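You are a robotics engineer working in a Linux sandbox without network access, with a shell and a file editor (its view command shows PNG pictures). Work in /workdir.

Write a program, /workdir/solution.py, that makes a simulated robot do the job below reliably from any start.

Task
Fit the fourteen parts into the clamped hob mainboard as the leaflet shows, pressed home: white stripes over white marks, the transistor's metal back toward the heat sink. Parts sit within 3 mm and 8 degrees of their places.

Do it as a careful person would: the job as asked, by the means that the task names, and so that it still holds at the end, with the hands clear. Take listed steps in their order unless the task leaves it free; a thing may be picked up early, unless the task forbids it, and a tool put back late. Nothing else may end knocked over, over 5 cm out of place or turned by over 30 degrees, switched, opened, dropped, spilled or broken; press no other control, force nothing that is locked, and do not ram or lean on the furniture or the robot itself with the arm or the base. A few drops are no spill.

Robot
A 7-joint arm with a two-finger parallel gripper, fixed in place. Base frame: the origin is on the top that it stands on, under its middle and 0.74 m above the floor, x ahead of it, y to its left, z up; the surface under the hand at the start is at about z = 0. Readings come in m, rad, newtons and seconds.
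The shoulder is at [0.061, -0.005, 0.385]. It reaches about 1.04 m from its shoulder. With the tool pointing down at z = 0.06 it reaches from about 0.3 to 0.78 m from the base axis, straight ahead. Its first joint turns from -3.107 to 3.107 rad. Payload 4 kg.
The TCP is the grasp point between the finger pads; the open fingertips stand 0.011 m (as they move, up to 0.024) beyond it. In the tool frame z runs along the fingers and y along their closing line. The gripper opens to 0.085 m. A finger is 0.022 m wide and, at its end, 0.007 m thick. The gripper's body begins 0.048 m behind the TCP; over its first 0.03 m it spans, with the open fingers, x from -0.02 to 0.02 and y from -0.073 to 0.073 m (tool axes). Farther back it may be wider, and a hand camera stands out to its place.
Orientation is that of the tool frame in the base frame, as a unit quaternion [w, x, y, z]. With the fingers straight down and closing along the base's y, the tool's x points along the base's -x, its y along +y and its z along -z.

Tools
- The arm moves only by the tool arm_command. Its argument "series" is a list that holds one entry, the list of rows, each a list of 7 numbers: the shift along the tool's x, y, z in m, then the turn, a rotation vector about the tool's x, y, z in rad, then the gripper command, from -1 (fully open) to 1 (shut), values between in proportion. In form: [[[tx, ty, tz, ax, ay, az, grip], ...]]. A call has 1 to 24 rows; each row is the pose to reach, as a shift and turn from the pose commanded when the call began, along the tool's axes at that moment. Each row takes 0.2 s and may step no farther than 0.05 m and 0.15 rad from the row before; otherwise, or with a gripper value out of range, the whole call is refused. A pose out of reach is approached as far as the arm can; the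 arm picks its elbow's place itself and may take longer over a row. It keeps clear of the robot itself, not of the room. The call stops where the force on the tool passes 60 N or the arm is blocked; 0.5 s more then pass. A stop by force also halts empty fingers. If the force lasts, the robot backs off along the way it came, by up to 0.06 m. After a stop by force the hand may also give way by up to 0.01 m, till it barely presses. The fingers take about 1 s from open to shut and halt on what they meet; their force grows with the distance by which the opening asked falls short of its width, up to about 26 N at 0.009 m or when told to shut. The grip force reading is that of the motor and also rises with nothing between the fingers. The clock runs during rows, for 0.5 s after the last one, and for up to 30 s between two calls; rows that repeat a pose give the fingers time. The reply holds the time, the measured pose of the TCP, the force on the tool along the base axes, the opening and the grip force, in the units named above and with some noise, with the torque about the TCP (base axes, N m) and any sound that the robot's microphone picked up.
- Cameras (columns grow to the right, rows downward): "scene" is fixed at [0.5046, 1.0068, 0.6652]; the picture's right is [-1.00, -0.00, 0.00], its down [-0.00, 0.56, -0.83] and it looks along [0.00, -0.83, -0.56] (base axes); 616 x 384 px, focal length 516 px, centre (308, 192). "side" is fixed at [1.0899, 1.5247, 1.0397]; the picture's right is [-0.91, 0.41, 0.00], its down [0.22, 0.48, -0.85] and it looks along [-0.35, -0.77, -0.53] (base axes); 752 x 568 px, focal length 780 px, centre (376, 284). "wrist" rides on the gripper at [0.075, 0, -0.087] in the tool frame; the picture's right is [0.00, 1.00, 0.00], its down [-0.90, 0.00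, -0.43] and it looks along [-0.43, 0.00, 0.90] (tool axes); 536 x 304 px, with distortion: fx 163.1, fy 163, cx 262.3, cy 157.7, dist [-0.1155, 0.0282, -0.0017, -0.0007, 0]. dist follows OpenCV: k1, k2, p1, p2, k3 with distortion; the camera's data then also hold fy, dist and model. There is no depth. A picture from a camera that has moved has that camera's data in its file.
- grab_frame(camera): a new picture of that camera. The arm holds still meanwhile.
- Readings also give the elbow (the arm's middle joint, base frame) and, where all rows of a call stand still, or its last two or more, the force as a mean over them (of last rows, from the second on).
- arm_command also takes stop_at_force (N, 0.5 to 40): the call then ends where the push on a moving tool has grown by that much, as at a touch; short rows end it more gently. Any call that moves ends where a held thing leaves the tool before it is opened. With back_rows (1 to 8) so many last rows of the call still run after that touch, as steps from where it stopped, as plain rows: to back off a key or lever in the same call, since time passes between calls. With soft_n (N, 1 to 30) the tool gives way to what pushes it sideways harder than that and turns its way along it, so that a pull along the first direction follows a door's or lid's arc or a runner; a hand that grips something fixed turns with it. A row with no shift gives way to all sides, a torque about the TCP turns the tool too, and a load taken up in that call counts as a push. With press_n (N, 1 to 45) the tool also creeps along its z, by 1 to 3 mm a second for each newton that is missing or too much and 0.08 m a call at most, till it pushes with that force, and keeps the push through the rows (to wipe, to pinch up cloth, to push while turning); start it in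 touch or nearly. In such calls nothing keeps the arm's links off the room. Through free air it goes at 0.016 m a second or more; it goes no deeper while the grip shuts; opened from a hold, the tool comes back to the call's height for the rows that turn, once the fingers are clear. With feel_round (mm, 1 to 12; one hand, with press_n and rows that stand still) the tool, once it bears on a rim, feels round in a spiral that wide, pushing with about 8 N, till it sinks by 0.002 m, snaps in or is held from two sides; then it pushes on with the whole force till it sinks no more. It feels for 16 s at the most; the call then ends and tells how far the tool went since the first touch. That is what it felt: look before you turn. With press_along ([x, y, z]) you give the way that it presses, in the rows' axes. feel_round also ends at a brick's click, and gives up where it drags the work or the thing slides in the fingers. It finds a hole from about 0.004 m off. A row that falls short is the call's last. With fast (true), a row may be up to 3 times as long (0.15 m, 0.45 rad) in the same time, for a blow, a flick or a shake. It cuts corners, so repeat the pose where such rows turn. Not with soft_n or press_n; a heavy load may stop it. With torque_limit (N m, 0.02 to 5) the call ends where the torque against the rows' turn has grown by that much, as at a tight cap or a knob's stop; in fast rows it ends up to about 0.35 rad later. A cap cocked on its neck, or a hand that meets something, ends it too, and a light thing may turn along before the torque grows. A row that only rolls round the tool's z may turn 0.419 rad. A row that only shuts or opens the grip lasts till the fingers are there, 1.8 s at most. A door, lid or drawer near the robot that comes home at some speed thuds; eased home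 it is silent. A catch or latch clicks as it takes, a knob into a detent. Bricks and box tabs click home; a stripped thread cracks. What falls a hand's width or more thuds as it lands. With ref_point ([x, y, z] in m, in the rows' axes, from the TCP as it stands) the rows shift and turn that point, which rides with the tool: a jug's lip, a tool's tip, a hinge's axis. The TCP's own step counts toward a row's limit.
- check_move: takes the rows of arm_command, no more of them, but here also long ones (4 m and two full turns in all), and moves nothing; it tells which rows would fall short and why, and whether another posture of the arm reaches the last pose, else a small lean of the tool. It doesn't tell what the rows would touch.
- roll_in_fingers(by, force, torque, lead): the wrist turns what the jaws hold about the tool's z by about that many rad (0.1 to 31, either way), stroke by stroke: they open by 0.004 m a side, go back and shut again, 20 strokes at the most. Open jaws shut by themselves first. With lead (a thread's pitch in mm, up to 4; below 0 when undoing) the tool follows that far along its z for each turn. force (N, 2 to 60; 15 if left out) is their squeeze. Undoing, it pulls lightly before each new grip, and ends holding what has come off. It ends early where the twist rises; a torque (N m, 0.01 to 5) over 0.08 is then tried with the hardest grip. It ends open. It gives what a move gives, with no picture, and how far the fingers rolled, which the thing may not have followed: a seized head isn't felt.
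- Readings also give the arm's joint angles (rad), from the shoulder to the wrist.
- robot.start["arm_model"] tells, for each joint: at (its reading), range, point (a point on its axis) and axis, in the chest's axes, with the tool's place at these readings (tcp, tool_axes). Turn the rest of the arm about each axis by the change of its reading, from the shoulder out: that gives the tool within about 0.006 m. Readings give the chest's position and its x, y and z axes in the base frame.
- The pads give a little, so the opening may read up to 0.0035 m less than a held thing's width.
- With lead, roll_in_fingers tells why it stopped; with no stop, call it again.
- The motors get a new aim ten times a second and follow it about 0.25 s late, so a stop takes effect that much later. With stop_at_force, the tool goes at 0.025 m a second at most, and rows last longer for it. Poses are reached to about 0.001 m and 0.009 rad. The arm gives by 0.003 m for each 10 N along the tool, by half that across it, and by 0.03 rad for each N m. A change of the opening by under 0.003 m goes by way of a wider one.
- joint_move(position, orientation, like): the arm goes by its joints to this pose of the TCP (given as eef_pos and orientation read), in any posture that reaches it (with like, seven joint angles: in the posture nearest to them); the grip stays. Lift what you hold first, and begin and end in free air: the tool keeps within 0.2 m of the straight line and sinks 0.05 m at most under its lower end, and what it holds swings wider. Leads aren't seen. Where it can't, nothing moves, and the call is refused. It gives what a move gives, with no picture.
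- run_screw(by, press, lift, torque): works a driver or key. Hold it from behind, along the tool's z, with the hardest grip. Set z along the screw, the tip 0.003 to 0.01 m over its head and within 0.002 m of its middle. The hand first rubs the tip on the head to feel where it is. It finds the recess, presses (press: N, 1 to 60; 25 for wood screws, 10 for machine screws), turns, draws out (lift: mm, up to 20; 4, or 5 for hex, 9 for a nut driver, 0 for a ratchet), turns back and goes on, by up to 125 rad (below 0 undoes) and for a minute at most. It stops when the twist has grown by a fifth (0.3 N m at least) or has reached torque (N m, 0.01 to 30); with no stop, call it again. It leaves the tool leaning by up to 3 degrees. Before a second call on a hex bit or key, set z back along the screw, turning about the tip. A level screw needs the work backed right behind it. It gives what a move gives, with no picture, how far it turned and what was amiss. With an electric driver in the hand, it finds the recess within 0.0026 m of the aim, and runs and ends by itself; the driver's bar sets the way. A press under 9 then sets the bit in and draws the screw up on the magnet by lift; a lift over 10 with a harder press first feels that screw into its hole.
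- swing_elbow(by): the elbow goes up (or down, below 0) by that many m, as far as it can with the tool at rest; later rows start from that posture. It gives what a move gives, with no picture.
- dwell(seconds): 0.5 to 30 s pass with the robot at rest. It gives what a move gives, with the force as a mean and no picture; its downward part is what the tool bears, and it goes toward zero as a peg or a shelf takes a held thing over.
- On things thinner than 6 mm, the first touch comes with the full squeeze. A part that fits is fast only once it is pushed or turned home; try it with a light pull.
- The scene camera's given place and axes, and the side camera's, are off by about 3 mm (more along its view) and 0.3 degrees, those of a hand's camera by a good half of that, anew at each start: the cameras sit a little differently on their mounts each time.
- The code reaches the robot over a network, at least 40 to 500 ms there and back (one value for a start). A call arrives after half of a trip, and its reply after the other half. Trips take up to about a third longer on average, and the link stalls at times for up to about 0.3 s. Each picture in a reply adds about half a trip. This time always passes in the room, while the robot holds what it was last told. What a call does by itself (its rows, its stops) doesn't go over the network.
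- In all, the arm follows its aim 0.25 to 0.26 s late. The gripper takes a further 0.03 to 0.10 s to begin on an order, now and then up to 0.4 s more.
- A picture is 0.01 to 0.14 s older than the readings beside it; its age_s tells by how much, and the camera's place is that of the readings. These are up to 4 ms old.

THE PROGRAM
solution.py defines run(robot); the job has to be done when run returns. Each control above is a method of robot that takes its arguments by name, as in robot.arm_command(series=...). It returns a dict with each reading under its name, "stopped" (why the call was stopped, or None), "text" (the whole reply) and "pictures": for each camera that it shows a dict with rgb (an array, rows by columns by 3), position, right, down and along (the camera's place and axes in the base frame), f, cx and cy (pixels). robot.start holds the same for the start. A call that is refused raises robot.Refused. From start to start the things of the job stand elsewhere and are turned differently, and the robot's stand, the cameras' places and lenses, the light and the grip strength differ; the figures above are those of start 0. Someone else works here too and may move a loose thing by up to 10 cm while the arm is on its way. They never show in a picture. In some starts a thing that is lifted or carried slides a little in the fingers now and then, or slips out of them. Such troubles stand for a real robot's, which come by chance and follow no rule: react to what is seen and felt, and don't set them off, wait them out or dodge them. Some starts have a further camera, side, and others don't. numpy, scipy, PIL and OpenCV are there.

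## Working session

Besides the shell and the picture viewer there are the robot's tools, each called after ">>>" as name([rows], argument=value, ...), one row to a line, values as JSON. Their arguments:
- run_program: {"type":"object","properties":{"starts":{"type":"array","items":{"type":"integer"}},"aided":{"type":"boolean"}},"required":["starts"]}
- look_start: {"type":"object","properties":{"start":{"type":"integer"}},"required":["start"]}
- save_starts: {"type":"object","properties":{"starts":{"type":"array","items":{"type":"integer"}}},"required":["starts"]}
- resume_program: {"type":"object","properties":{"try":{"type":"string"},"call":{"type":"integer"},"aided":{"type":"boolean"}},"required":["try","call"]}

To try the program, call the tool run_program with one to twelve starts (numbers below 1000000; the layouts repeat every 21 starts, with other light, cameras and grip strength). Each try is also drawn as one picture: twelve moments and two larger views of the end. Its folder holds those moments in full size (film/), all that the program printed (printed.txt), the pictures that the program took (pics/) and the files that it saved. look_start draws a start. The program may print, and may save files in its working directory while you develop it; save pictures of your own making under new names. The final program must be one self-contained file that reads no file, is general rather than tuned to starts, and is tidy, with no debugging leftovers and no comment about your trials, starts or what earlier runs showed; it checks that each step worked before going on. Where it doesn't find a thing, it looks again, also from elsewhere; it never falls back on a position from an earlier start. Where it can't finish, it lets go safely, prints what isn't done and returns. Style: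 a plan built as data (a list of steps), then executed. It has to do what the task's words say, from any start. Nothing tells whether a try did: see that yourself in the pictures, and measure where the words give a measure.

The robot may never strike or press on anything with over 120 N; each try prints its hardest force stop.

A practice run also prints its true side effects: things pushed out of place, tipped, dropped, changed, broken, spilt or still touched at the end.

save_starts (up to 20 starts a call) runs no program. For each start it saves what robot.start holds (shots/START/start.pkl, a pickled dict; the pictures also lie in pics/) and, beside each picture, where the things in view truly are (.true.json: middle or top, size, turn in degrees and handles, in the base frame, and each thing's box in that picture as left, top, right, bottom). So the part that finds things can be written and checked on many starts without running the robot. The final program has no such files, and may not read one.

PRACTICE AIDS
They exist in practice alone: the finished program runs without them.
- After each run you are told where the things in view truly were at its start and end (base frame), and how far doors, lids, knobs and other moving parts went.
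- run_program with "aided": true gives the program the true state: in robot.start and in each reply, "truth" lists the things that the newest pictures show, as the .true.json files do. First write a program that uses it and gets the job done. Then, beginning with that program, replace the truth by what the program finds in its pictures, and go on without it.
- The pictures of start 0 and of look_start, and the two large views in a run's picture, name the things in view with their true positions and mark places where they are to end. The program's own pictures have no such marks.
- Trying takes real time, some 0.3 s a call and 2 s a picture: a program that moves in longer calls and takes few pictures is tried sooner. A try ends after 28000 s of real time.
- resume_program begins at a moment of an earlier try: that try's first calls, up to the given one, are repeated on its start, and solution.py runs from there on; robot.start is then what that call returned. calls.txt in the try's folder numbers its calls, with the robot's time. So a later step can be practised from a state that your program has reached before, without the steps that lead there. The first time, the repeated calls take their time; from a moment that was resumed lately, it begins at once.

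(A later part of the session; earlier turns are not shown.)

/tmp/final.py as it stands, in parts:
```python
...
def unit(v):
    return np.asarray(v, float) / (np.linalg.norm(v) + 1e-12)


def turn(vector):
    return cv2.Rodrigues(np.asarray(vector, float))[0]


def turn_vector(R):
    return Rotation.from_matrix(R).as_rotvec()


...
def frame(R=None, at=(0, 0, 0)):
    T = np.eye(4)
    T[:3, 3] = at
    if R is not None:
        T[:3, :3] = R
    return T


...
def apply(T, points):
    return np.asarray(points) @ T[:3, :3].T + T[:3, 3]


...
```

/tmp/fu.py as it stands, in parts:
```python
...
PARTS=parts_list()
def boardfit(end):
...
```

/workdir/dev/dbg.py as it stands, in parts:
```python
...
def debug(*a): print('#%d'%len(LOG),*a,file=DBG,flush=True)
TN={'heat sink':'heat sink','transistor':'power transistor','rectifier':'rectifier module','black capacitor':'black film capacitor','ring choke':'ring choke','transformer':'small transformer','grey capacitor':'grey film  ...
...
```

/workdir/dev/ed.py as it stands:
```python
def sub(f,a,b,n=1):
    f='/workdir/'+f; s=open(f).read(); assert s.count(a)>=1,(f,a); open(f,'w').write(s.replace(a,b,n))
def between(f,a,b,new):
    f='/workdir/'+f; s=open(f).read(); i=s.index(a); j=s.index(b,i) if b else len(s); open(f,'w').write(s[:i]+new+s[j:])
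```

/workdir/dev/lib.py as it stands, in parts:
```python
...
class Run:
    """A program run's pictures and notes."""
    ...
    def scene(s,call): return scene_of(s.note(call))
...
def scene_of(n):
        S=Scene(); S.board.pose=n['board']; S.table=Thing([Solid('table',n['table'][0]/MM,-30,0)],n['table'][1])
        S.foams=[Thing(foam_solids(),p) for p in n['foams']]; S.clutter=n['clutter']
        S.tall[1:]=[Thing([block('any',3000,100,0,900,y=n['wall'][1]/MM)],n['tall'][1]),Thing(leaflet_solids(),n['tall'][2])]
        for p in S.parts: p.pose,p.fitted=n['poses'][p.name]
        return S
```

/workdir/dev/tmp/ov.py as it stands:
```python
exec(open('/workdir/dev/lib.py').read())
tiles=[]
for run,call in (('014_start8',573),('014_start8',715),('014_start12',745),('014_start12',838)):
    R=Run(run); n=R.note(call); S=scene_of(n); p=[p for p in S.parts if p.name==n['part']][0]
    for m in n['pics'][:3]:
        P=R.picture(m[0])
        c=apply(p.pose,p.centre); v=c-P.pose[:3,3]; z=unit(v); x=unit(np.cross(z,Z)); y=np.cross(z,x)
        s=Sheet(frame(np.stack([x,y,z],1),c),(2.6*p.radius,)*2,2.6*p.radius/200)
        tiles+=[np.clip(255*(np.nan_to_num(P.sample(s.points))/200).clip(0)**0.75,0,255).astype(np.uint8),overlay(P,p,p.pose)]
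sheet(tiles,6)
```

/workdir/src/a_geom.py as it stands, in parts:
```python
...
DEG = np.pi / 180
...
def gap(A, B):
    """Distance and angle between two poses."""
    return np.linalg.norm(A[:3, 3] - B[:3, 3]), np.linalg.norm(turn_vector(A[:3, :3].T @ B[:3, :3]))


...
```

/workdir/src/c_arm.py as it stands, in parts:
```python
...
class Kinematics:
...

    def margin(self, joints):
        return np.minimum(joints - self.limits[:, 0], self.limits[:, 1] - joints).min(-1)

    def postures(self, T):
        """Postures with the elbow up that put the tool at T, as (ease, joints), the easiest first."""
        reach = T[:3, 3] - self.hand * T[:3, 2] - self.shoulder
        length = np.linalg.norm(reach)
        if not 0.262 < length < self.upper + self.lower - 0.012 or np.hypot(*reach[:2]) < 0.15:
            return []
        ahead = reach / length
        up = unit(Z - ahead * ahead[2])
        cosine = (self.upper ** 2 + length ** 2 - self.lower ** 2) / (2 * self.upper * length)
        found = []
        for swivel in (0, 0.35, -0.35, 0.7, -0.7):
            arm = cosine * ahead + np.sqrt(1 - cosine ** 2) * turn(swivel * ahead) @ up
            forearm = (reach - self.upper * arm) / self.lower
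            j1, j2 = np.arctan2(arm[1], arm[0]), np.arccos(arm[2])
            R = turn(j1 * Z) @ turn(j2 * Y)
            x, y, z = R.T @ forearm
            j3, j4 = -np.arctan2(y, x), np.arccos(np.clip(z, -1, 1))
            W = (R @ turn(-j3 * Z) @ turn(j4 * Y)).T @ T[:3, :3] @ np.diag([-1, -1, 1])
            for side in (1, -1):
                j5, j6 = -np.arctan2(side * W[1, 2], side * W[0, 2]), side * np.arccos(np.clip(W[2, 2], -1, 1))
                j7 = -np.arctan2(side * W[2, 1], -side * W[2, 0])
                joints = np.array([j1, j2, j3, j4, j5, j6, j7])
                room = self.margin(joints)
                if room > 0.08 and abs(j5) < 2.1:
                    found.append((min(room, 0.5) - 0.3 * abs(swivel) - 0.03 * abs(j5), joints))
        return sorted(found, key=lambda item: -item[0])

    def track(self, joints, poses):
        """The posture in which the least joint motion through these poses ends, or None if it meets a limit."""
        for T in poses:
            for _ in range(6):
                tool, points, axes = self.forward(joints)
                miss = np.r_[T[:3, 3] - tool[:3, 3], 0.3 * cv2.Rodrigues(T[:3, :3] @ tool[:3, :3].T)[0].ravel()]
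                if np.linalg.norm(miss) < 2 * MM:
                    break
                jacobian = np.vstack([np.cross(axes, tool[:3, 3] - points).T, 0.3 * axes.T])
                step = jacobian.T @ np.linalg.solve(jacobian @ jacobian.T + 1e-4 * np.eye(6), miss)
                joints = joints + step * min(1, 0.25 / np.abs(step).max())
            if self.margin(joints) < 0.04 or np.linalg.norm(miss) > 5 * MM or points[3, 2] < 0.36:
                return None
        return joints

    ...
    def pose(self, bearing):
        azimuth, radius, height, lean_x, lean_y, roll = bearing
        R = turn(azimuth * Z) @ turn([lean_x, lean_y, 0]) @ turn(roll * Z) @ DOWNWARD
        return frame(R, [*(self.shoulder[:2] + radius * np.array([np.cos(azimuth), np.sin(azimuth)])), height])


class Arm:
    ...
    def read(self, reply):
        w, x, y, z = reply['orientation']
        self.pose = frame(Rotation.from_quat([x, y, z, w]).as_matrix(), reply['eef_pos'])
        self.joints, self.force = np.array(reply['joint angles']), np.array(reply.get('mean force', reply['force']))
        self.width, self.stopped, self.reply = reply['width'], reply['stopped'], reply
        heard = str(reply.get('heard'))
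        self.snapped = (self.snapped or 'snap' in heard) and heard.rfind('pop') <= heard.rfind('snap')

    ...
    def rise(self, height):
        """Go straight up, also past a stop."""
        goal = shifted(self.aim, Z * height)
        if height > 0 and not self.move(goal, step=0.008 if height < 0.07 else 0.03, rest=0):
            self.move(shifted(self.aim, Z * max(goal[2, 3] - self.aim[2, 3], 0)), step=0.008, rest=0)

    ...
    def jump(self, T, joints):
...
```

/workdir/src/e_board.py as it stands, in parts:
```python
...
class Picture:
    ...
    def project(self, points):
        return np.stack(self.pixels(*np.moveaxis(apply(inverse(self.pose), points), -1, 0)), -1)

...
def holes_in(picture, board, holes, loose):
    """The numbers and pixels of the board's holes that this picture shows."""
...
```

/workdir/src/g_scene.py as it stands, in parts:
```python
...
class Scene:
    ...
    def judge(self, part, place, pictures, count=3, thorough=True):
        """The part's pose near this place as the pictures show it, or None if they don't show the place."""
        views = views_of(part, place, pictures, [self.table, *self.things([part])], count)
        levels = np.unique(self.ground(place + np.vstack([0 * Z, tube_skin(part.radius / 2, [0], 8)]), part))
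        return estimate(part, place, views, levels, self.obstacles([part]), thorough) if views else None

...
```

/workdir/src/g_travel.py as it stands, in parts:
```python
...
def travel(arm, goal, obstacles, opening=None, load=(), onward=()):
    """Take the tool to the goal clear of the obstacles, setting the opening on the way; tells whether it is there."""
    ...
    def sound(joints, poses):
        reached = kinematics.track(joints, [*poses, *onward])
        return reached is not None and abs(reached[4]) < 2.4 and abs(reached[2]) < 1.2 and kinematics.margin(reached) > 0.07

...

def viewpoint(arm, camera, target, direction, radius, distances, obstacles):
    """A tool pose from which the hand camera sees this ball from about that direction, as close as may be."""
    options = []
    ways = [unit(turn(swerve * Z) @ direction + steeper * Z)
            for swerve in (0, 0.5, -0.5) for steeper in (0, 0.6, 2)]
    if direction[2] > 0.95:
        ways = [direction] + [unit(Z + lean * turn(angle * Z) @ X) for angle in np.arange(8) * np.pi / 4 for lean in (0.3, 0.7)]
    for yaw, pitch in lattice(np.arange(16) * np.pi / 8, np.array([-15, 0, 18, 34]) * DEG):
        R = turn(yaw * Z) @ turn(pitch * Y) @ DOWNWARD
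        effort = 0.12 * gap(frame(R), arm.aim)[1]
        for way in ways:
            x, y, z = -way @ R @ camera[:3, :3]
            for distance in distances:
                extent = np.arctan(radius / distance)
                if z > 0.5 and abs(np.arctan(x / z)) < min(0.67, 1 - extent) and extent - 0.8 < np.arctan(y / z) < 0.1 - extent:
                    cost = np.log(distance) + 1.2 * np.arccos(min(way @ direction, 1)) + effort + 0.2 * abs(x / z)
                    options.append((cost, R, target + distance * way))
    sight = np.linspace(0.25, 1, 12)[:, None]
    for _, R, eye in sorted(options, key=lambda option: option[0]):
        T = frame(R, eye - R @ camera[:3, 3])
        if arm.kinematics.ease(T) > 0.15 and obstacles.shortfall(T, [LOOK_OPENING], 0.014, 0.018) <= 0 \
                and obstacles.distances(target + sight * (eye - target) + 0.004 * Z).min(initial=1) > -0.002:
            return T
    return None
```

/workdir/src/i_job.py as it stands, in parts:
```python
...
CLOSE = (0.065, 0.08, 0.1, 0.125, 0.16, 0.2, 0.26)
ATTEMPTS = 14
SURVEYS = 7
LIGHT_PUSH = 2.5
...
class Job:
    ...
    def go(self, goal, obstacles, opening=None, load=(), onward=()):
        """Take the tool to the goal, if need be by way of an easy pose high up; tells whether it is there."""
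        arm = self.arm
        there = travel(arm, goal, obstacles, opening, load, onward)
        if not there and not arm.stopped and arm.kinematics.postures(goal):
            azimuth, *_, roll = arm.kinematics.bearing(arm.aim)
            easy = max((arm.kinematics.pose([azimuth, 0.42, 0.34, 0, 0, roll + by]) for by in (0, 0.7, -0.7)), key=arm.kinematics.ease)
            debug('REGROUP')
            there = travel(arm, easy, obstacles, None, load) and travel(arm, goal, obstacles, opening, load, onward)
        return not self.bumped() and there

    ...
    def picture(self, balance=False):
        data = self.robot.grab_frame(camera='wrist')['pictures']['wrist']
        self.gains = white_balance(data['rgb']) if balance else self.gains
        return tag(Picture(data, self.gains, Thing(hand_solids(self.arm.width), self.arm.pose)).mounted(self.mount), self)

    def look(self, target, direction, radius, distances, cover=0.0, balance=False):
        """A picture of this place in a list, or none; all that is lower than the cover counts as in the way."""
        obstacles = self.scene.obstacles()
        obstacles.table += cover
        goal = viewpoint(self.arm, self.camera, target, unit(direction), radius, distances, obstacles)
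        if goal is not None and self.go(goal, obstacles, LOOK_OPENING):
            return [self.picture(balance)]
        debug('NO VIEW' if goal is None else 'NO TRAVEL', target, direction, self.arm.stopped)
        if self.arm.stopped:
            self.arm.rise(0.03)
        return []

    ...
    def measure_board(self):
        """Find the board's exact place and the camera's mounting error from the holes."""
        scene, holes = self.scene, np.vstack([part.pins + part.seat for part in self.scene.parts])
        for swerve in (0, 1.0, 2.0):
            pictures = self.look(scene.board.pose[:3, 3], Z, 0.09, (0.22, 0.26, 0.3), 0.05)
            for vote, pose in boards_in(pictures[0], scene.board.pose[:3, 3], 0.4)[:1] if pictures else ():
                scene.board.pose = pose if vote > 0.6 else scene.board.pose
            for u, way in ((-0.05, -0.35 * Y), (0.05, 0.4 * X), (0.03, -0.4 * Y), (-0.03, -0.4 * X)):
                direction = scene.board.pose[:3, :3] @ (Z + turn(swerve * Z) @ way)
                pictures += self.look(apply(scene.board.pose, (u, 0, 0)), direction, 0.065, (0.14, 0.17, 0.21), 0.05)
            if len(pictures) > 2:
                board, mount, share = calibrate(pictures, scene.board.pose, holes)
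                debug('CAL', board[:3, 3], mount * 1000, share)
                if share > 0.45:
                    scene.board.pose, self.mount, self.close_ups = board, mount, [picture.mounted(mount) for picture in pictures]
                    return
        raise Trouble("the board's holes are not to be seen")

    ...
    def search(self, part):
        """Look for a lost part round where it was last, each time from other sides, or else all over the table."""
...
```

```bash
cd /workdir && python3 - <<'E'
exec(open('dev/ed.py').read())
f='src/c_arm.py'
sub(f,"""    def margin(self, joints):
        return np.minimum(joints - self.limits[:, 0], self.limits[:, 1] - joints).min(-1)
""","""    def margins(self, joints):
        return np.minimum(joints - self.limits[:, 0], self.limits[:, 1] - joints)
""")
sub(f,"room = self.margin(joints)","room = self.margins(joints).min()")
sub(f,"""or None if it meets a limit.\"\"\"
""","""or None if it meets a new limit.\"\"\"
        free = self.margins(joints) > 0.07
""")
sub(f,"if self.margin(joints) < 0.04 or","if self.margins(joints)[free].min() < 0.04 or")
sub('src/g_travel.py',"kinematics.margin(reached) > 0.07","kinematics.margins(reached).min() > 0.07")
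sub('src/i_job.py',"""            there = travel(arm, easy, obstacles, None, load) and travel(arm, goal, obstacles, opening, load, onward)
""","""            if not travel(arm, easy, obstacles, None, load) and not arm.stopped:
                debug('STUCK')
                arm.rise(easy[2, 3] - arm.aim[2, 3])
                arm.jump(easy, arm.kinematics.postures(easy)[0][1])
            there = not arm.stopped and travel(arm, goal, obstacles, opening, load, onward)
""")
sub('src/i_job.py',"""            easy = max((arm.kinematics.pose([azimuth, 0.42, 0.34, 0, 0, roll + by]) for by in (0, 0.7, -0.7)), key=arm.kinematics.ease)
""","""            easy = max((arm.kinematics.pose([np.clip(azimuth, -2.6, 2.6), 0.42, 0.34, 0, 0, roll + by]) for by in (0, 0.7, -0.7)),
                       key=arm.kinematics.ease)
""")
E
grep -n "margin(" src/*.py dev/fk.py; cat /tmp/ov.py
```

```text
# ov.py RUN CALL [RUN CALL..] : overlay of the inspection's pose on its pictures (raw | overlay)
exec(open('/workdir/dev/lib.py').read())
tiles=[]
for r,c in zip(sys.argv[1::2],sys.argv[2::2]):
    R=Run(r); n=[n for n in R.N if n['call']<=int(c) and n['kind']=='inspect'][-1]; S=scene_of(n); p=[p for p in S.parts if p.name==n['part']][0]
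    pics=[R.picture(m[0]) for m in n['pics']][:3]
    class E: pass
    for P in pics+pics[:1]*(3-len(pics)):
        c0=apply(p.pose,p.centre); v=c0-P.pose[:3,3]; z=unit(v); x=unit(np.cross(z,Z)) if z[2]>-0.99 else unit(np.cross(z,X)); y=np.cross(z,x)
        s=Sheet(frame(np.stack([x,y,z],1),c0),(2.6*p.radius,)*2,2.6*p.radius/200)
        tiles+=[np.clip(255*(np.nan_to_num(P.sample(s.points))/200).clip(0)**0.75,0,255).astype(np.uint8),overlay(P,p,p.pose)]
sheet(tiles,6)
```

```bash
cd /workdir && python3 /tmp/ov.py 024_start103 587 024_start103 715 024_start85 602 024_start85 677 024_start85 546
```

```text
(no output)
```

View /workdir/v/a.png

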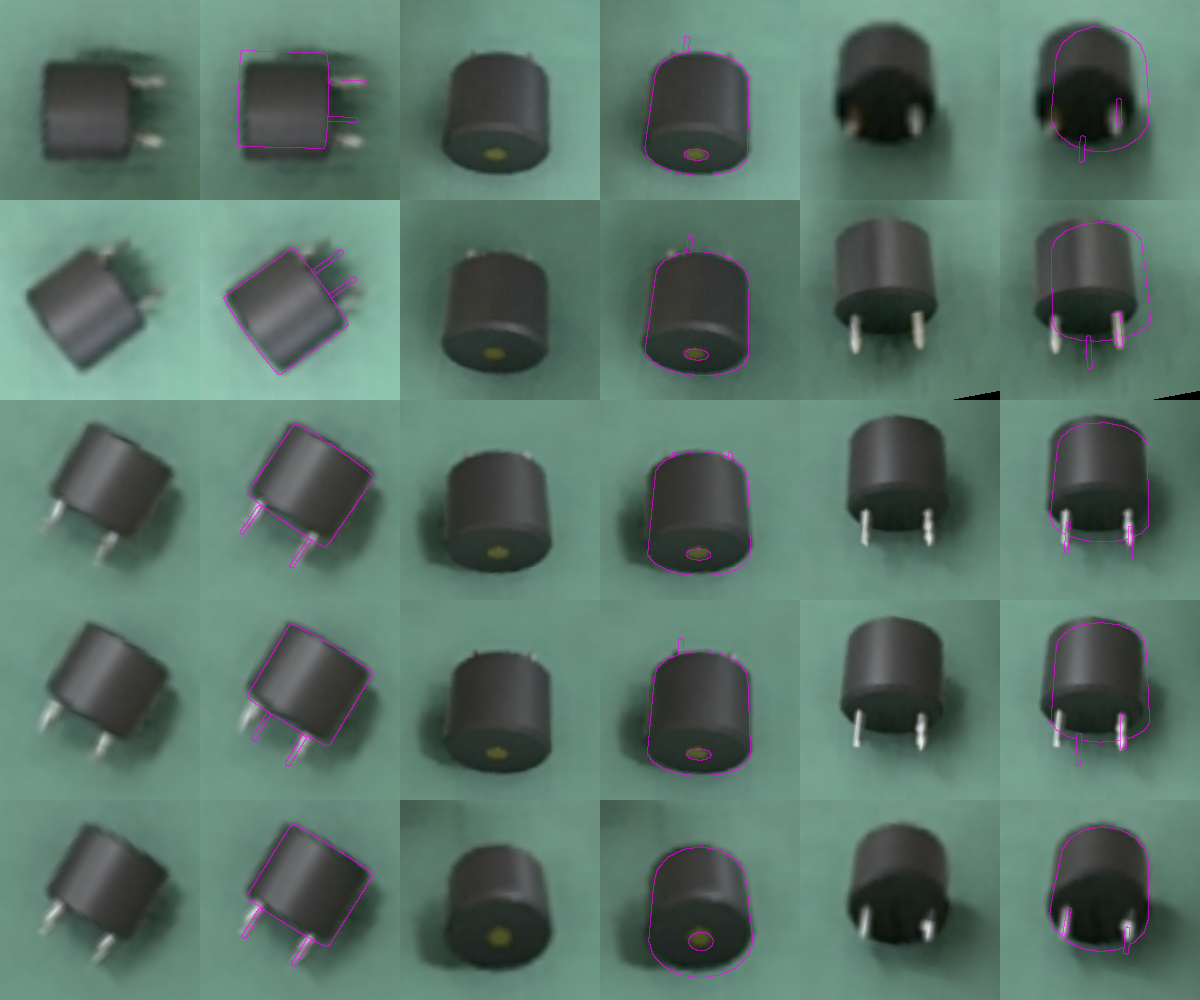

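```bash
cd /workdir && cat src/e_board.py; grep -H CAL runs/02[34]*/debug.txt | cut -c6-170
```

```text
# ---------------------------------------------------------------- pictures and the board

TABLE_GREEN = np.array([78, 116, 100], np.float32)
PAINTS = {  # colour beside that green, and the spreads of hue and of brightness
    'black': ((27, 27, 26), 0.045, 0.7), 'grey': ((80, 83, 84), 0.02, 0.55), 'white': ((135, 137, 130), 0.02, 0.55),
    'metal': ((80, 83, 77), 0.035, 0.6), 'brown': ((31, 24, 22), 0.04, 0.6), 'yellow': ((144, 123, 30), 0.05, 0.5),
    'copper': ((88, 60, 20), 0.09, 0.5), 'red': ((105, 35, 29), 0.08, 0.5), 'green': ((25, 62, 29), 0.11, 0.6),
    'brass': ((85, 68, 31), 0.07, 0.5), 'purple': ((68, 41, 94), 0.05, 0.5), 'blue': ((32, 54, 110), 0.06, 0.5),
}
BACKDROPS = {
    'table': ((60, 89, 76), 0.012, 0.55), 'pink': ((135, 92, 102), 0.02, 0.45), 'orange': ((142, 104, 42), 0.04, 0.4),
    'slate': ((52, 54, 55), 0.025, 0.6), 'shade': ((44, 34, 36), 0.035, 0.6), 'sheen': ((68, 84, 75), 0.03, 0.6),
}
STRAY = 0.15


def likeness(colours, paint):
    """How much likelier these colours are under this paint than any colour is; STRAY stands for all that it misses."""
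    if paint not in PAINTS | BACKDROPS:
        return np.ones(colours.shape[:-1], np.float32)
    colour, hue, brightness = (PAINTS | BACKDROPS)[paint]
    level = np.maximum(colours @ unit(colour).astype(np.float32), 1)
    spread = hue + 1.2 / level
    misfit = ((colours ** 2).sum(-1) / level ** 2 - 1) / spread ** 2 + (np.log(level / np.linalg.norm(colour)) / brightness) ** 2
    return STRAY + 0.15 / (spread ** 2 * brightness) / (1 + np.maximum(misfit, 0) / 5) ** 4


def contrast(likely, otherwise):
    return np.tanh(0.3 * np.log(likely / otherwise))


def purities(colours, behind):
    """For each paint, how far these colours may be taken for it rather than for another paint or the backdrop."""
    likely = {paint: likeness(colours, paint) for paint in PAINTS}
    best = np.maximum(np.max(list(likely.values()), 0) / 4, behind)
    return {paint: np.maximum(value - behind, 0) / (value + best) for paint, value in likely.items()}


def white_balance(rgb):
    """The gains that bring the table in this picture to its standard green."""
    pixels = rgb.reshape(-1, 3).astype(np.float32)
    red, green, blue = pixels.T
    greenish = (green > 1.25 * red) & (green < 2 * red) & (green > 0.95 * blue) & (green < 1.5 * blue) & (green > 45)
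    return TABLE_GREEN / np.median(pixels[greenish], 0) if greenish.sum() > 2000 else np.ones(3, np.float32)


@functools.lru_cache
def pixel_rays(shape, focal, centre, distortion):
    pixels = np.stack(np.meshgrid(np.arange(shape[1]), np.arange(shape[0])), -1).astype(float)
    matrix = np.array([[focal[0], 0, centre[0]], [0, focal[1], centre[1]], [0, 0, 1]])
    flat = cv2.undistortPointsIter(pixels.reshape(-1, 1, 2), matrix, np.array(distortion), None, None, (1, 30, 0))
    rays = np.dstack([flat.reshape(*shape, 2), np.ones(shape)])
    return (rays / np.linalg.norm(rays, axis=-1, keepdims=True)).astype(np.float32)


class Picture:
    def __init__(self, data, gains, hand=None):
        self.rgb, self.hand = (data['rgb'] * gains).astype(np.float32), [hand] if hand else []
        axes = Rotation.from_matrix(np.stack([data['right'], data['down'], data['along']], 1)).as_matrix()
        self.given = self.pose = frame(axes, data['position'])
        self.focal, self.centre = (data['f'], data.get('fy', data['f'])), (data['cx'], data['cy'])
        self.distortion = tuple(map(float, data.get('dist', np.zeros(5))))
        self.rays = pixel_rays(self.rgb.shape[:2], self.focal, self.centre, self.distortion)

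    def mounted(self, mount):
        """Correct the camera's given place by a shift and a turn in its own axes."""
        self.pose = self.given @ frame(turn(mount[3:]), mount[:3])
        return self

    def pixels(self, x, y, z):
        """The columns and rows of points given in the camera's axes."""
        ahead = (z > 0) & (x * x + y * y < 7 * z * z)
        x, y = (value / np.where(ahead, z, np.inf) for value in (x, y))
        k1, k2, p1, p2, k3 = self.distortion
        r2 = x * x + y * y
        gain = 1 + r2 * (k1 + r2 * (k2 + r2 * k3)) + 2 * (p1 * y + p2 * x)
        return (np.where(ahead, (x * gain + p2 * r2) * self.focal[0] + self.centre[0], -100),
                (y * gain + p1 * r2) * self.focal[1] + self.centre[1])

    def project(self, points):
        return np.stack(self.pixels(*np.moveaxis(apply(inverse(self.pose), points), -1, 0)), -1)

    def sample(self, points, image=None):
        """The picture's values at a grid of points in the room; not a number where it doesn't show them."""
        pixels = self.project(points).astype(np.float32)
        values = cv2.remap(self.rgb if image is None else image.astype(np.float32), pixels, None, cv2.INTER_LINEAR)
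        values[((pixels < 2) | (pixels > np.array(self.rgb.shape[1::-1]) - 3)).any(-1)] = np.nan
        return values

    def render(self, things, window=np.s_[:, :]):
        """The depths and the paints that these things and the hand would show."""
        eye, rays = self.pose[:3, 3], self.rays[window] @ self.pose[:3, :3].T.astype(np.float32)
        shape, rays = rays.shape[:2], rays.reshape(-1, 3)
        depth, paints = np.full(len(rays), 9, np.float32), np.full(len(rays), 'any', 'U6')
        for thing in [*things, *self.hand]:
            toward = apply(thing.pose, thing.centre) - eye
            reach = toward @ toward - thing.radius ** 2
            near = np.flatnonzero(rays @ toward > (np.sqrt(reach) if reach > 0 else -np.inf))
            if len(near):
                hits = thing.cast(apply(inverse(thing.pose), eye), rays[near] @ thing.pose[:3, :3])
                first = hits.min(0) < depth[near]
                depth[near[first]] = hits.min(0)[first]
                paints[near[first]] = np.array([solid.paint for solid in thing.solids])[hits[:, first].argmin(0)]
        return depth.reshape(shape), paints.reshape(shape)


class Sheet:
    """A grid of cells on the x-y plane of a frame, centred on its origin."""

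    def __init__(self, pose, size, cell):
        self.pose, self.cell = pose, cell
        self.count = np.round(np.array(size) / cell).astype(int)
        self.points = self.place(np.stack(np.meshgrid(*map(np.arange, self.count)), -1))

    def local(self, cells):
        return (np.asarray(cells) - (self.count - 1) / 2) * self.cell

    def place(self, cells):
        return self.local(cells) @ self.pose[:3, :2].T + self.pose[:3, 3]

    def cells(self, local):
        return np.asarray(local)[..., :2] / self.cell + (self.count - 1) / 2

    def peaks(self, votes, apart, count):
        """The highest votes and their cells, this far apart."""
        votes, found = votes.copy(), []
        for _ in range(count):
            _, vote, _, cell = cv2.minMaxLoc(votes)
            found.append((vote, cell))
            cv2.circle(votes, cell, int(apart / self.cell), -1, -1)
        return found

    def rectangles(self, evidence, size, rim, yaws, count=1):
        """Rectangles of this size with the most evidence inside and the least on a rim round them: (vote, pose)."""
        votes, half = [], np.array(size) / 2
        reach = int((np.linalg.norm(half) + rim) / self.cell)
        grid = np.stack(np.meshgrid(*[np.arange(-reach, reach + 1) * self.cell] * 2), -1)
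        for yaw in yaws:
            beyond = (np.abs(grid @ turn(yaw * Z)[:2, :2]) - half).max(-1)
            kernel = np.clip(-2 * beyond / self.cell, -1, 1) * (beyond < rim) * np.where(beyond < -rim, 0.3, 1)
            kernel = (kernel / np.abs(kernel).sum()).astype(np.float32)
            votes.append(cv2.filter2D(evidence.astype(np.float32), -1, kernel, borderType=cv2.BORDER_CONSTANT))
        best = np.argmax(votes, 0)
        return [(vote, frame(self.pose[:3, :3] @ turn(yaws[best[y, x]] * Z), self.place((x, y))))
                for vote, (x, y) in self.peaks(np.max(votes, 0), min(size), count)]


def find_rectangles(evidence, around, span, size, count=1, yaws=np.arange(-90, 90, 5) * DEG):
    """Seek rectangles in the plane of a frame, roughly and then finely; the best come first."""
    sheet, found = Sheet(around, span, 5 * MM), []
    for _, pose in sheet.rectangles(evidence(sheet.points), size, 15 * MM, yaws, count):
        close = Sheet(pose, np.add(size, 0.06), MM)
        found += close.rectangles(evidence(close.points), size, 6 * MM, np.arange(-4, 4.1, 0.5) * DEG)
    return sorted(found, key=lambda item: -item[0])


def boards_in(picture, around, span):
    """Orange rectangles of the board's size, as (vote, pose), turned so that the white marks are in front."""
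    def orange(points):
        red, green, blue = np.moveaxis(picture.sample(points), -1, 0)
        return np.where((red > green) & (green > 1.4 * blue) & (red > 45), 1, np.where(np.isnan(red), 0, -1))

    found = []
    for vote, pose in find_rectangles(orange, frame(at=(*around[:2], BOARD_TOP)), (span, span), BOARD_SIZE, 3):
        blue = np.nan_to_num(picture.sample(Sheet(pose, (0.216, 0.132), MM).points)[..., 2])
        backwards = blue[14:34, 130:172].mean() < blue[::-1, ::-1][14:34, 130:172].mean()
        found.append((vote, pose @ frame(turn(np.pi * backwards * Z))))
    return found


def holes_in(picture, board, holes, loose):
    """The numbers and pixels of the board's holes that this picture shows."""
    sheet = Sheet(board, (0.24, 0.13), 0.25 * MM)
    red = np.nan_to_num(picture.sample(sheet.points)[..., 0])
    usable = cv2.blur((red > 0.3 * np.percentile(red, 80)).astype(np.float32), (33, 33)) > 0.9
    level = np.log(np.maximum(red, 5))
    spots = (cv2.GaussianBlur(level, (0, 0), 1.6) - cv2.GaussianBlur(level, (0, 0), 4.8)) * usable
    reach, best = 32 if loose else 6, (np.inf, None)
    for scale, yaw in lattice(np.linspace(0.95, 1.05, 13), np.linspace(-0.03, 0.03, 9)) if loose else [(1, 0)]:
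        cells = sheet.cells(scale * holes @ turn(yaw * Z).T).round().astype(int)
        votes = sum(spots[y - reach:y + reach + 1, x - reach:x + reach + 1] for x, y in cells)
        if votes.min() < best[0]:
            best = votes.min(), cells + np.unravel_index(votes.argmin(), votes.shape)[::-1] - reach
    numbers, pixels = [], []
    offsets = np.stack(np.meshgrid(np.arange(-5, 6), np.arange(-5, 6)), -1)
    for number, (x, y) in enumerate(best[1]):
        window = spots[y - 5:y + 6, x - 5:x + 6]
        dx, dy = offsets.reshape(-1, 2)[window.argmin()]
        x, y = x + dx, y + dy
        if max(abs(dx), abs(dy)) < 5 and window.min() < -0.025 and usable[y - 8:y + 9, x - 8:x + 9].all():
            weight = np.maximum(window.min() / 2 - spots[y - 5:y + 6, x - 5:x + 6], 0)
            numbers.append(number)
            pixels.append(picture.project(sheet.place((x, y) + np.tensordot(weight, offsets, 2) / weight.sum())))
    return np.array(numbers, int), np.reshape(pixels, (-1, 2))


def calibrate(pictures, board, holes):
    """The board's pose, the hand camera's mounting error, and the share of the holes that agree with them."""
    def unpack(values):
        return frame(turn(values[2] * Z), (*values[:2], BOARD_TOP)), values[3:]

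    def residuals(values):
        pose, mount = unpack(values)
        misses = [(picture.mounted(mount).project(apply(pose, holes[numbers])) - pixels).ravel()
                  for picture, (numbers, pixels) in zip(pictures, seen)]
        return np.concatenate([mount / [0.01, 0.01, 0.02, 0.015, 0.015, 0.015], *misses])

    values = np.r_[board[:2, 3], np.arctan2(board[1, 0], board[0, 0]), np.zeros(6)]
    for loose in (True, True, False):
        board, mount = unpack(values)
        seen = [holes_in(picture.mounted(mount), board, holes, loose) for picture in pictures]
        values = least_squares(residuals, values, loss='soft_l1', f_scale=0.3, x_scale='jac').x
    misses = np.linalg.norm(residuals(values)[6:].reshape(-1, 2), axis=1)
    return *unpack(values), (misses < 0.7).sum() / (len(holes) * len(pictures))

023_start63/debug.txt:#34 CAL [0.5386 0.0693 0.02  ] [-0.6476 -0.0884 -1.9339  2.2829 -0.3367 -0.5699] 0.9375
023_start66/debug.txt:#32 CAL [0.5388 0.0688 0.02  ] [ 0.4911  0.1368 -0.0343 -1.8788 -1.8404 -0.8771] 0.8625
023_start67/debug.txt:#27 CAL [ 0.2304 -0.2828  0.02  ] [-0.2225  1.7474 -0.7192 -1.5577 -2.3195 -0.1316] 0.81875
023_start68/debug.txt:#24 CAL [0.3973 0.0686 0.02  ] [ 0.8194 -0.6147  0.5721 -2.3737 -0.5302  2.5367] 0.9
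023_start72/debug.txt:#34 CAL [0.469  0.1412 0.02  ] [ 2.0308  0.0647  3.4274  4.7128 -1.113   0.7226] 0.94375
023_start73/debug.txt:#28 CAL [0.5392 0.0701 0.02  ] [ 0.9524 -1.0954  4.9414 -1.6504 -0.8022  0.8785] 0.925
023_start74/debug.txt:#30 CAL [0.3328 0.3304 0.02  ] [ 1.0913  1.5014  1.4936 -0.9834 -1.5924  0.2572] 0.99375
023_start78/debug.txt:#24 CAL [ 0.1296 -0.3316  0.02  ] [ 0.1824 -0.3455  4.1251 -5.6701  1.3026 -0.9438] 0.725
023_start79/debug.txt:#26 CAL [0.3975 0.1396 0.02  ] [-0.7669 -1.0071  0.701  -0.27    2.1012  5.2076] 0.94375
023_start80/debug.txt:#29 CAL [ 0.0799 -0.3315  0.02  ] [ 1.1661  0.7955 -3.585  -0.4859  2.9651 -4.1333] 0.79375
023_start83/debug.txt:#31 CAL [0.4686 0.0696 0.02  ] [ 2.3637  1.3375 -0.869  -3.7523  0.8788  2.5971] 0.85625
024_start100/debug.txt:#21 CAL [0.3979 0.1408 0.02  ] [ 0.444   0.3536 -3.5297 -0.4561 -1.4287 -6.0006] 0.8
024_start102/debug.txt:#26 CAL [ 0.2797 -0.2825  0.02  ] [-0.4111 -1.1554  1.877   1.6523 -0.0741  1.451 ] 0.8875
024_start103/debug.txt:#26 CAL [0.282  0.3816 0.02  ] [0.2473 2.047  4.1478 2.1232 0.2848 3.2693] 0.9875
024_start85/debug.txt:#23 CAL [ 0.2799 -0.3324  0.02  ] [-0.0277  0.5194  2.2401  0.2203  1.7118  1.5997] 0.925
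024_start86/debug.txt:#30 CAL [ 0.1301 -0.2816  0.02  ] [-0.3772  1.6848 -0.6099 -0.1018  3.0947  2.0986] 0.81875
024_start90/debug.txt:#36 CAL [ 0.2295 -0.3325  0.02  ] [ 1.3529 -2.9536  0.3148 -7.659   2.1093 -2.7724] 0.91875
024_start91/debug.txt:#25 CAL [ 0.1804 -0.2313  0.02  ] [ 1.2201 -1.4562 -3.8223 -3.0952 -0.775   1.26  ] 0.75
024_start92/debug.txt:#29 CAL [0.4689 0.0701 0.02  ] [ 1.7873  0.3505  1.2541 -0.5246 -2.9648  3.1158] 0.94375
024_start94/debug.txt:#30 CAL [0.5395 0.0697 0.02  ] [-0.5056  1.1722 -2.3399 -1.8698  2.0111 -1.4753] 0.925
024_start96/debug.txt:#24 CAL [ 0.2801 -0.3312  0.02  ] [ 2.1773 -0.3287  2.097  -3.3009 -0.4706  3.7713] 0.89375
024_start97/debug.txt:#35 CAL [ 0.4685 -0.0018  0.02  ] [ 0.7215  0.7878 -1.3763 -0.5717  0.7676 -2.8245] 0.88125
024_start98/debug.txt:#24 CAL [ 0.1803 -0.282   0.02  ] [ 1.3044 -0.6275  0.9198 -2.7589  2.4426 -2.3676] 0.84375
```

```bash
cd /workdir && cat > /tmp/ca.py <<'E'
import sys
__name__='x'
exec(open('/tmp/fu.py').read())
holes=np.vstack([p.pins+p.seat for p in PARTS])
for run in sorted(glob.glob('/workdir/runs/%s*'%sys.argv[1])):
    R=Run(run.split('/')[-1]); end={t['name']:t for n,k,r in R.L for t in r.get('truth',[])}
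    end={k:t for k,t in end.items() if t['tilt']<8 and t['centre'][2]>0.0235}
    B,res=boardfit(end)
    c=int([l for l in open(run+'/debug.txt') if ' CAL ' in l][0].split()[0][1:])
    calls=[k for k in R.files if k<=c][-5:]
    pics=[R.picture(k) for k in calls]
    n=R.N[0]; Bm=n['board']
    yaws=[round(np.arctan2(*(P.pose[:3,0]@Bm[:3,:3])[1::-1])/DEG) for P in pics]
    hs=[round(P.pose[2,3]*1000-20) for P in pics]
    rs=[]
    for P in pics:
        nums,px=holes_in(P,Bm,holes,False); d=P.project(apply(Bm,holes[nums]))-px; rs.append((len(nums),round(float(np.sqrt((d**2).mean())),2)))
    print(run[-8:],'err',((Bm[:3,3]-B[:3,3])@B[:3,:3]*1000)[:2].round(1),round(turn_vector(B[:3,:3].T@Bm[:3,:3])[2]/DEG,2),yaws,hs,rs)
E
python3 /tmp/ca.py 024 | sed 's/, /,/g'
```

```text
start100 err [-0.9 -0.3] 0.03 [90,113,-157,-180,158] [262,164,161,162,164] [(16,0.25),(25,0.18),(27,0.19),(31,0.31),(32,0.16)]
start102 err [0.2 0.4] -0.03 [22,112,-158,-113,158] [258,159,156,156,156] [(30,0.24),(25,0.16),(30,0.14),(25,0.12),(32,0.13)]
start103 err [-1.6 -0. ] -0.25 [135,-180,-157,-180,158] [257,159,155,156,155] [(31,0.22),(32,0.15),(32,0.14),(32,0.23),(32,0.13)]
_start85 err [0.1 0.4] -0.15 [45,113,-157,-180,158] [259,159,156,157,156] [(29,0.24),(25,0.18),(31,0.19),(32,0.24),(32,0.12)]
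_start86 err [-0.1 -0.4] -0.01 [-90,-112,-157,-135,158] [264,160,158,165,160] [(23,0.22),(19,0.14),(30,0.13),(27,0.14),(32,0.09)]
_start90 err [0.4 0.4] 0.12 [0,-23,-67,-112,157] [259,197,157,156,156] [(32,0.26),(30,0.22),(29,0.27),(25,0.14),(32,0.14)]
_start91 err [-0.4 -0.8] 0.01 [-68,-113,-158,180,157] [263,163,161,172,161] [(15,0.19),(19,0.23),(25,0.12),(31,0.16),(31,0.12)]
_start92 err [-1.1 -0.1] -0.1 [135,180,-158,180,158] [257,157,157,156,158] [(28,0.2),(32,0.14),(27,0.16),(32,0.24),(32,0.13)]
_start94 err [-0.6  0.2] -0.07 [90,113,-157,-180,158] [265,163,160,160,160] [(29,0.25),(25,0.22),(32,0.15),(32,0.2),(32,0.15)]
_start96 err [-0.1 -0.8] -0.06 [45,112,-158,-180,157] [259,158,155,156,156] [(25,0.26),(25,0.19),(29,0.16),(32,0.22),(32,0.15)]
_start97 err [-0.   0.7] -0.15 [-135,-180,-157,-180,158] [260,161,157,158,159] [(23,0.27),(30,0.17),(29,0.16),(30,0.2),(31,0.19)]
_start98 err [-0.3 -0. ] -0.08 [-44,-112,-157,-112,158] [259,159,157,157,157] [(27,0.21),(19,0.16),(32,0.14),(25,0.15),(32,0.12)]
```

```bash
cd /workdir && python3 - <<'E'
exec(open('dev/ed.py').read())
f='src/g_travel.py'
sub(f,"def viewpoint(arm, camera, target, direction, radius, distances, obstacles):","def viewpoint(arm, camera, target, direction, radius, distances, obstacles, heading):")
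sub(f,"""as close as may be.\"\"\"
    options = []""","""as close as may be.

    The camera's side of the hand is turned toward the heading, if one is given.\"\"\"
    options = []""")
sub(f,"effort = 0.12 * gap(frame(R), arm.aim)[1]","effort = 0.12 * gap(frame(R), arm.aim)[1] - 2 * heading @ unit(R[:, 0] * (1, 1, 0))")
f='src/i_job.py'
sub(f,"cover=0.0, balance=False):","cover=0.0, balance=False, heading=0 * X):")
sub(f,"radius, distances, obstacles)","radius, distances, obstacles, heading)")
between(f,"            for u, way in ((-0.05, -0.35 * Y)","            if len(pictures) > 2:","""            first = unit(self.arm.pose[:3, 0] * (1, 1, 0))
            for quarter, u, slant, distance in CALIBRATION_VIEWS:
                heading = turn((swerve + quarter * 90 * DEG) * Z) @ first
                pictures += self.look(apply(scene.board.pose, (u, 0, 0)), Z + slant * np.cross(Z, heading), 0.3 * distance,
                                      distance * np.array([1, 1.2, 1.5]), 0.05, heading=heading)
""")
sub(f,"ATTEMPTS = 14\n","""CALIBRATION_VIEWS = (  # the hand's quarter turns, the place along the board, the sideways slant and the distance
    (0, 0.04, 0.0, 0.095), (1, -0.04, 0.4, 0.15), (1, -0.04, 0.0, 0.1), (2, 0.04, 0.0, 0.095), (2, 0.0, 0.4, 0.16),
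    (3, -0.04, 0.0, 0.1), (3, 0.04, 0.4, 0.15))
ATTEMPTS = 14
""")
E
sed -n '/def measure_board/,/def survey/p' src/i_job.py; sed -n 1,80p dev/fk.py
```

```text
    def measure_board(self):
        """Find the board's exact place and the camera's mounting error from the holes."""
        scene, holes = self.scene, np.vstack([part.pins + part.seat for part in self.scene.parts])
        for swerve in (0, 1.0, 2.0):
            pictures = self.look(scene.board.pose[:3, 3], Z, 0.09, (0.22, 0.26, 0.3), 0.05)
            for vote, pose in boards_in(pictures[0], scene.board.pose[:3, 3], 0.4)[:1] if pictures else ():
                scene.board.pose = pose if vote > 0.6 else scene.board.pose
            first = unit(self.arm.pose[:3, 0] * (1, 1, 0))
            for quarter, u, slant, distance in CALIBRATION_VIEWS:
                heading = turn((swerve + quarter * 90 * DEG) * Z) @ first
                pictures += self.look(apply(scene.board.pose, (u, 0, 0)), Z + slant * np.cross(Z, heading), 0.3 * distance,
                                      distance * np.array([1, 1.2, 1.5]), 0.05, heading=heading)
            if len(pictures) > 2:
                board, mount, share = calibrate(pictures, scene.board.pose, holes)
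                debug('CAL', board[:3, 3], mount * 1000, share)
                if share > 0.45:
                    scene.board.pose, self.mount, self.close_ups = board, mount, [picture.mounted(mount) for picture in pictures]
                    return
        raise Trouble("the board's holes are not to be seen")

    def survey(self):
exec(open('/workdir/dev/lib.py').read())
from multiprocessing import Pool
class Fake:
    class Refused(Exception): pass
    def __init__(s,i):
        s.start=pickle.load(open(f'/workdir/shots/{i}/start.pkl','rb')); s.kin=Kinematics(s.start); s.q=np.array(s.start['joint angles'])
        w,x,y,z=s.start['orientation']; s.T=frame(Rotation.from_quat([x,y,z,w]).as_matrix(),s.start['eef_pos']); s.w=0.085; s.block=0; s.t=0; s.n=dict(j=0)
    def reply(s,**k):
        x,y,z,w=Rotation.from_matrix(s.T[:3,:3]).as_quat()
        return dict(dict(time=round(s.t),eef_pos=s.T[:3,3].tolist(),orientation=[w,x,y,z],force=[0,0,0],wrist_torque=[0,0,0],width=s.w,stopped=None,text='',**{'joint angles':s.q}),**k)
    def arm_command(s,series,**o):
        T0=s.T; last=np.eye(4); assert 1<=len(series[0])<=24
        if o.get('stop_at_force') in (2,2.5) and len(series[0])>5: return s.reply(stopped='touch')
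        for r in series[0]:
            S=frame(turn(r[3:6]),r[:3]); d,a=gap(last,S); assert d<=0.05 and a<=0.15,(d,a); last=S
            q=s.kin.track(s.q,[T0@S]); s.t+=0.2
            if q is None: s.n['short']=s.n.get('short',0)+1; return s.reply(text='out of reach')
            s.q=q; s.T=T0@S; s.w=max((1-r[6])/2*STROKE,s.block if r[6]==1 else 0)
            if r[6]<1: s.block=0
        s.t+=0.8
        if 'press_n' in o: return s.reply(heard='snap' if s.w<1e-4 else None)
        return s.reply()
    def joint_move(s,position,orientation,like):
        w,x,y,z=orientation; s.T=frame(Rotation.from_quat([x,y,z,w]).as_matrix(),position); s.q=np.array(like); s.n['j']+=1; return s.reply()
def one(k):
    global debug,print
    log=[]; debug=lambda *a: log.append(a); print=lambda *a: log.append(('P',)+a)
    S,n=layout(k); F=Fake(n); J=Job(F); J.scene=S; rng=np.random.default_rng(k+int(os.environ.get('SEED',0)))
    def inspect(p):
        return Estimate(p.pose,1,1,0.0 if p.name=='buzzer' else 0.1,lean_of(p,p.pose)>6*DEG)
    J.inspect=inspect; J.picture=lambda *a:None; S.match=lambda *a:1; J.feel_holes=lambda h,p,f: J.descend(h,p,[5])
    pk=J.pick
    def pick(p,m):
        J.arm.open_to(0.02); F.block=0
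        oo=J.arm.open_to
        def ot(w,wait=0):
            if w==0: F.block=m.grip.width
            oo(w,wait)
        J.arm.open_to=ot
        try: return pk(p,m)
        finally: J.arm.open_to=oo
    J.pick=pick
    sd=J.set_down
    def set_down(p,h,m): sd(p,h,m); p.pose=m.goal
    J.set_down=set_down
    out=[]
    for p in S.parts:
        if os.environ.get('SEED'):
            up=p.rests[rng.integers(len(p.rests))] if rng.random()<0.3 else turn(rng.random()*6.3*Z)@Y if p.shape=='can' else Y*rng.choice([1,-1])
            up=Y if up[2]>0.9 and not p.stands else up
            for _ in range(200):
                at=apply(S.floor(),rng.uniform(-1,1,3)*(0.3,0.17,0)); lv=S.ground(at[None])[0]
                T=resting(p,(turn(rng.random()*6.3*Z)@swing(up,Z))[None],at,lv)[0]
                if lv<0.021 and S.obstacles([p]).distances(apply(shifted(T,0.002*Z),p.skin)).min()>0.001 and np.ptp(S.ground(apply(T,p.hull)))==0 and np.linalg.norm(at)>0.3: break
            p.pose=T
        if p.pose is None: out.append(p.name+':-'); continue
        t=time.time(); i0=len(log); keep=p.pose
        for i in range(5):
            try: J.advance(p)
            except Trouble as e:
                log.append(('T',str(e)[:18]))
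                if p.pose is None: break
            if p.fitted: break
        if not p.fitted: p.pose=S.seats(p)[0]; p.fitted=True; log.append(('T','FAILED '+pose_text(S,p,keep)))
        d=''
        for a in log[i0:]:
            if a[0]=='move':
                up=eval(a[8].split('up ')[1].split(' yaw')[0])
                d+=('' if a[1]==p.name else a[1])+('F' if a[2]!='set_down' else 'P' if 0.3<up[2]<0.95 else 'T' if up[2]<-0.9 else 'E' if abs(up[0])>0.9 and p.shape!='can' else 's')+('%.0f'%a[4] if a[4]<2 else '')+('t%d'%(a[6]*1000) if a[6]<PLAY else '')+('z' if abs(a[7][0][2])>0.5 else '')
            if a[0]=='T': d+='<'+a[1]+'>'
            if a[0]=='top touch' and a[3]>9: d+='L%d'%a[3]
        if d not in('F','sF'): out.append(f'{p.name[:6]}:{d}'+(f'({time.time()-t:.0f}s)' if time.time()-t>40 else ''))
    pickle.dump(log,open(f'v/fk{k}.pkl','wb'))
    return f'{k} {F.n} '+' '.join(out)
with Pool(2) as pool:
    for o in pool.imap(one,[k for k in range(21) if k!=18] if sys.argv[1]=='all' else eval(sys.argv[1])): sys.stdout.write(o+'\n'); sys.stdout.flush()
```

```bash
cd /workdir && cat dev/insp.py && cat > /tmp/roll.py <<'E'
# roll.py PREFIX : roll errors of lying cans, judged by the in-hand truth that followed
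exec(open('/workdir/dev/lib.py').read())
import re
from multiprocessing import Pool
def one(run):
    R=Run(run); lines=open(f'/workdir/runs/{run}/debug.txt').read().split('\n'); out=[]
    for i,n in enumerate(R.N[:-1]):
        if n['kind']=='inspect' and n['part'] in ('buzzer','purple can','blue can') and R.N[i+1]['kind']=='inhand':
            m=[re.search(r'dyaw (\S+) tilt (\S+)',l) for l in lines if l.startswith('#%d inhand'%R.N[i+1]['call'])]
            if not m or float(m[0][2])>10: continue
            S=scene_of(n); p=[p for p in S.parts if p.name==n['part']][0]; old=p.pose
            true=old@frame(turn(int(m[0][1])*DEG*Z)); t=n['truth'][TN[p.name]]
            pics=[R.picture(m[0]) for m in n['pics']][:3]
            g=S.judge(p,apply(old,p.middle),pics,5)
            e=turn_vector(true[:3,:3].T@g.pose[:3,:3])[2]/DEG
            if p.name=='buzzer': e=(e+90)%180-90
            out.append((run[-8:],n['call'],p.name,-int(m[0][1]),round(e),round(float(g.lead),3),round(float(g.match),2),round(np.linalg.norm((apply(old,p.centre)-t['centre']))*1000,1),round(np.linalg.norm((apply(g.pose,p.centre)-t['centre']))*1000,1)))
    return out
with Pool(2) as pool: rows=sum(pool.map(one,[r.split('/')[-1] for r in sorted(glob.glob('/workdir/runs/%s*'%sys.argv[1]))]),[])
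for name in ('buzzer','purple can','blue can'):
    rs=[r for r in rows if r[2]==name]
    print(name,'old',[r[3] for r in rs],'\n   new',[r[4] for r in rs],'\n   lead',[r[5] for r in rs],'pos',np.mean([r[7] for r in rs]).round(2),np.mean([r[8] for r in rs]).round(2))
E
time python3 /tmp/roll.py 024 | sed 's/, /,/g'
```

```text
# insp.py PART RUNPREFIX.. : re-run the recorded inspections of a part
exec(open('/workdir/dev/lib.py').read())
from multiprocessing import Pool
def one(a):
    name,i=a; R=Run(name); n=R.N[i]; S=scene_of(n); p=[p for p in S.parts if p.name==n['part']][0]; pics=[R.picture(m[0]) for m in n['pics']]
    if p.pose is None or not pics: return name,n['call'],None
    g=S.judge(p,apply(p.pose,p.middle),pics,5); t=n['truth'].get(TN[p.name])
    if g is None: return name,n['call'],None
    return name,n['call'],len(pics),round(g.fit,2),round(g.match,2),round(g.lead,3),pose_text(S,p,g.pose),t and (((apply(g.pose,p.centre)-t['centre'])*1000).round(1).tolist(),round((np.arctan2(g.pose[1,0],g.pose[0,0])/DEG-t['yaw']+90)%360-90)),'MISTAKEN' if g.match<0.45 and S.mistaken(p,g,pics) else ''
J=[(r,i) for a in sys.argv[2:] for d in sorted(glob.glob(f'/workdir/runs/{a}*')) for r in [d.split('/')[-1]] for i,n in enumerate(pickle.load(open(d+'/log.pkl','rb'))[1]) if n['kind']=='inspect' and n['part'].startswith(sys.argv[1])]
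with Pool(2) as pool:
    for o in pool.imap(one,J): print(*o,flush=True)
buzzer old [1,2,-54,8,-62,6,9,-48,4,-51,-47,21,-42,-26,-2,-3,-6,-1,5,2,-6,1] 
   new [1,2,-54,7,-59,-66,-44,-62,39,-47,1,-3,-47,-41,-2,-2,-6,-1,5,2,-7,1] 
   lead [0.028,0.04,0.01,0.012,0.022,0.001,0.006,0.02,0.0,0.016,0.005,0.063,0.004,0.012,0.044,0.061,0.062,0.057,0.04,0.045,0.047,0.043] pos 0.94 1.02
purple can old [-2,0,-1,3,3,7,-2,9,3,2,3] 
   new [-2,0,-3,3,3,8,19,9,3,2,4] 
   lead [0.108,0.247,0.08,0.064,0.151,0.089,0.083,0.088,0.087,0.09,0.093] pos 0.95 0.96
blue can old [-3,-3,6,3,-1,-1,-5,-1,3,3,0] 
   new [-3,-3,6,3,-1,-1,-7,-1,3,3,0] 
   lead [0.092,0.118,0.088,0.214,0.285,0.202,0.095,0.12,0.245,0.242,0.283] pos 1.04 1.03
real	0m23.788s
user	0m44.785s
sys	0m0.664s
```

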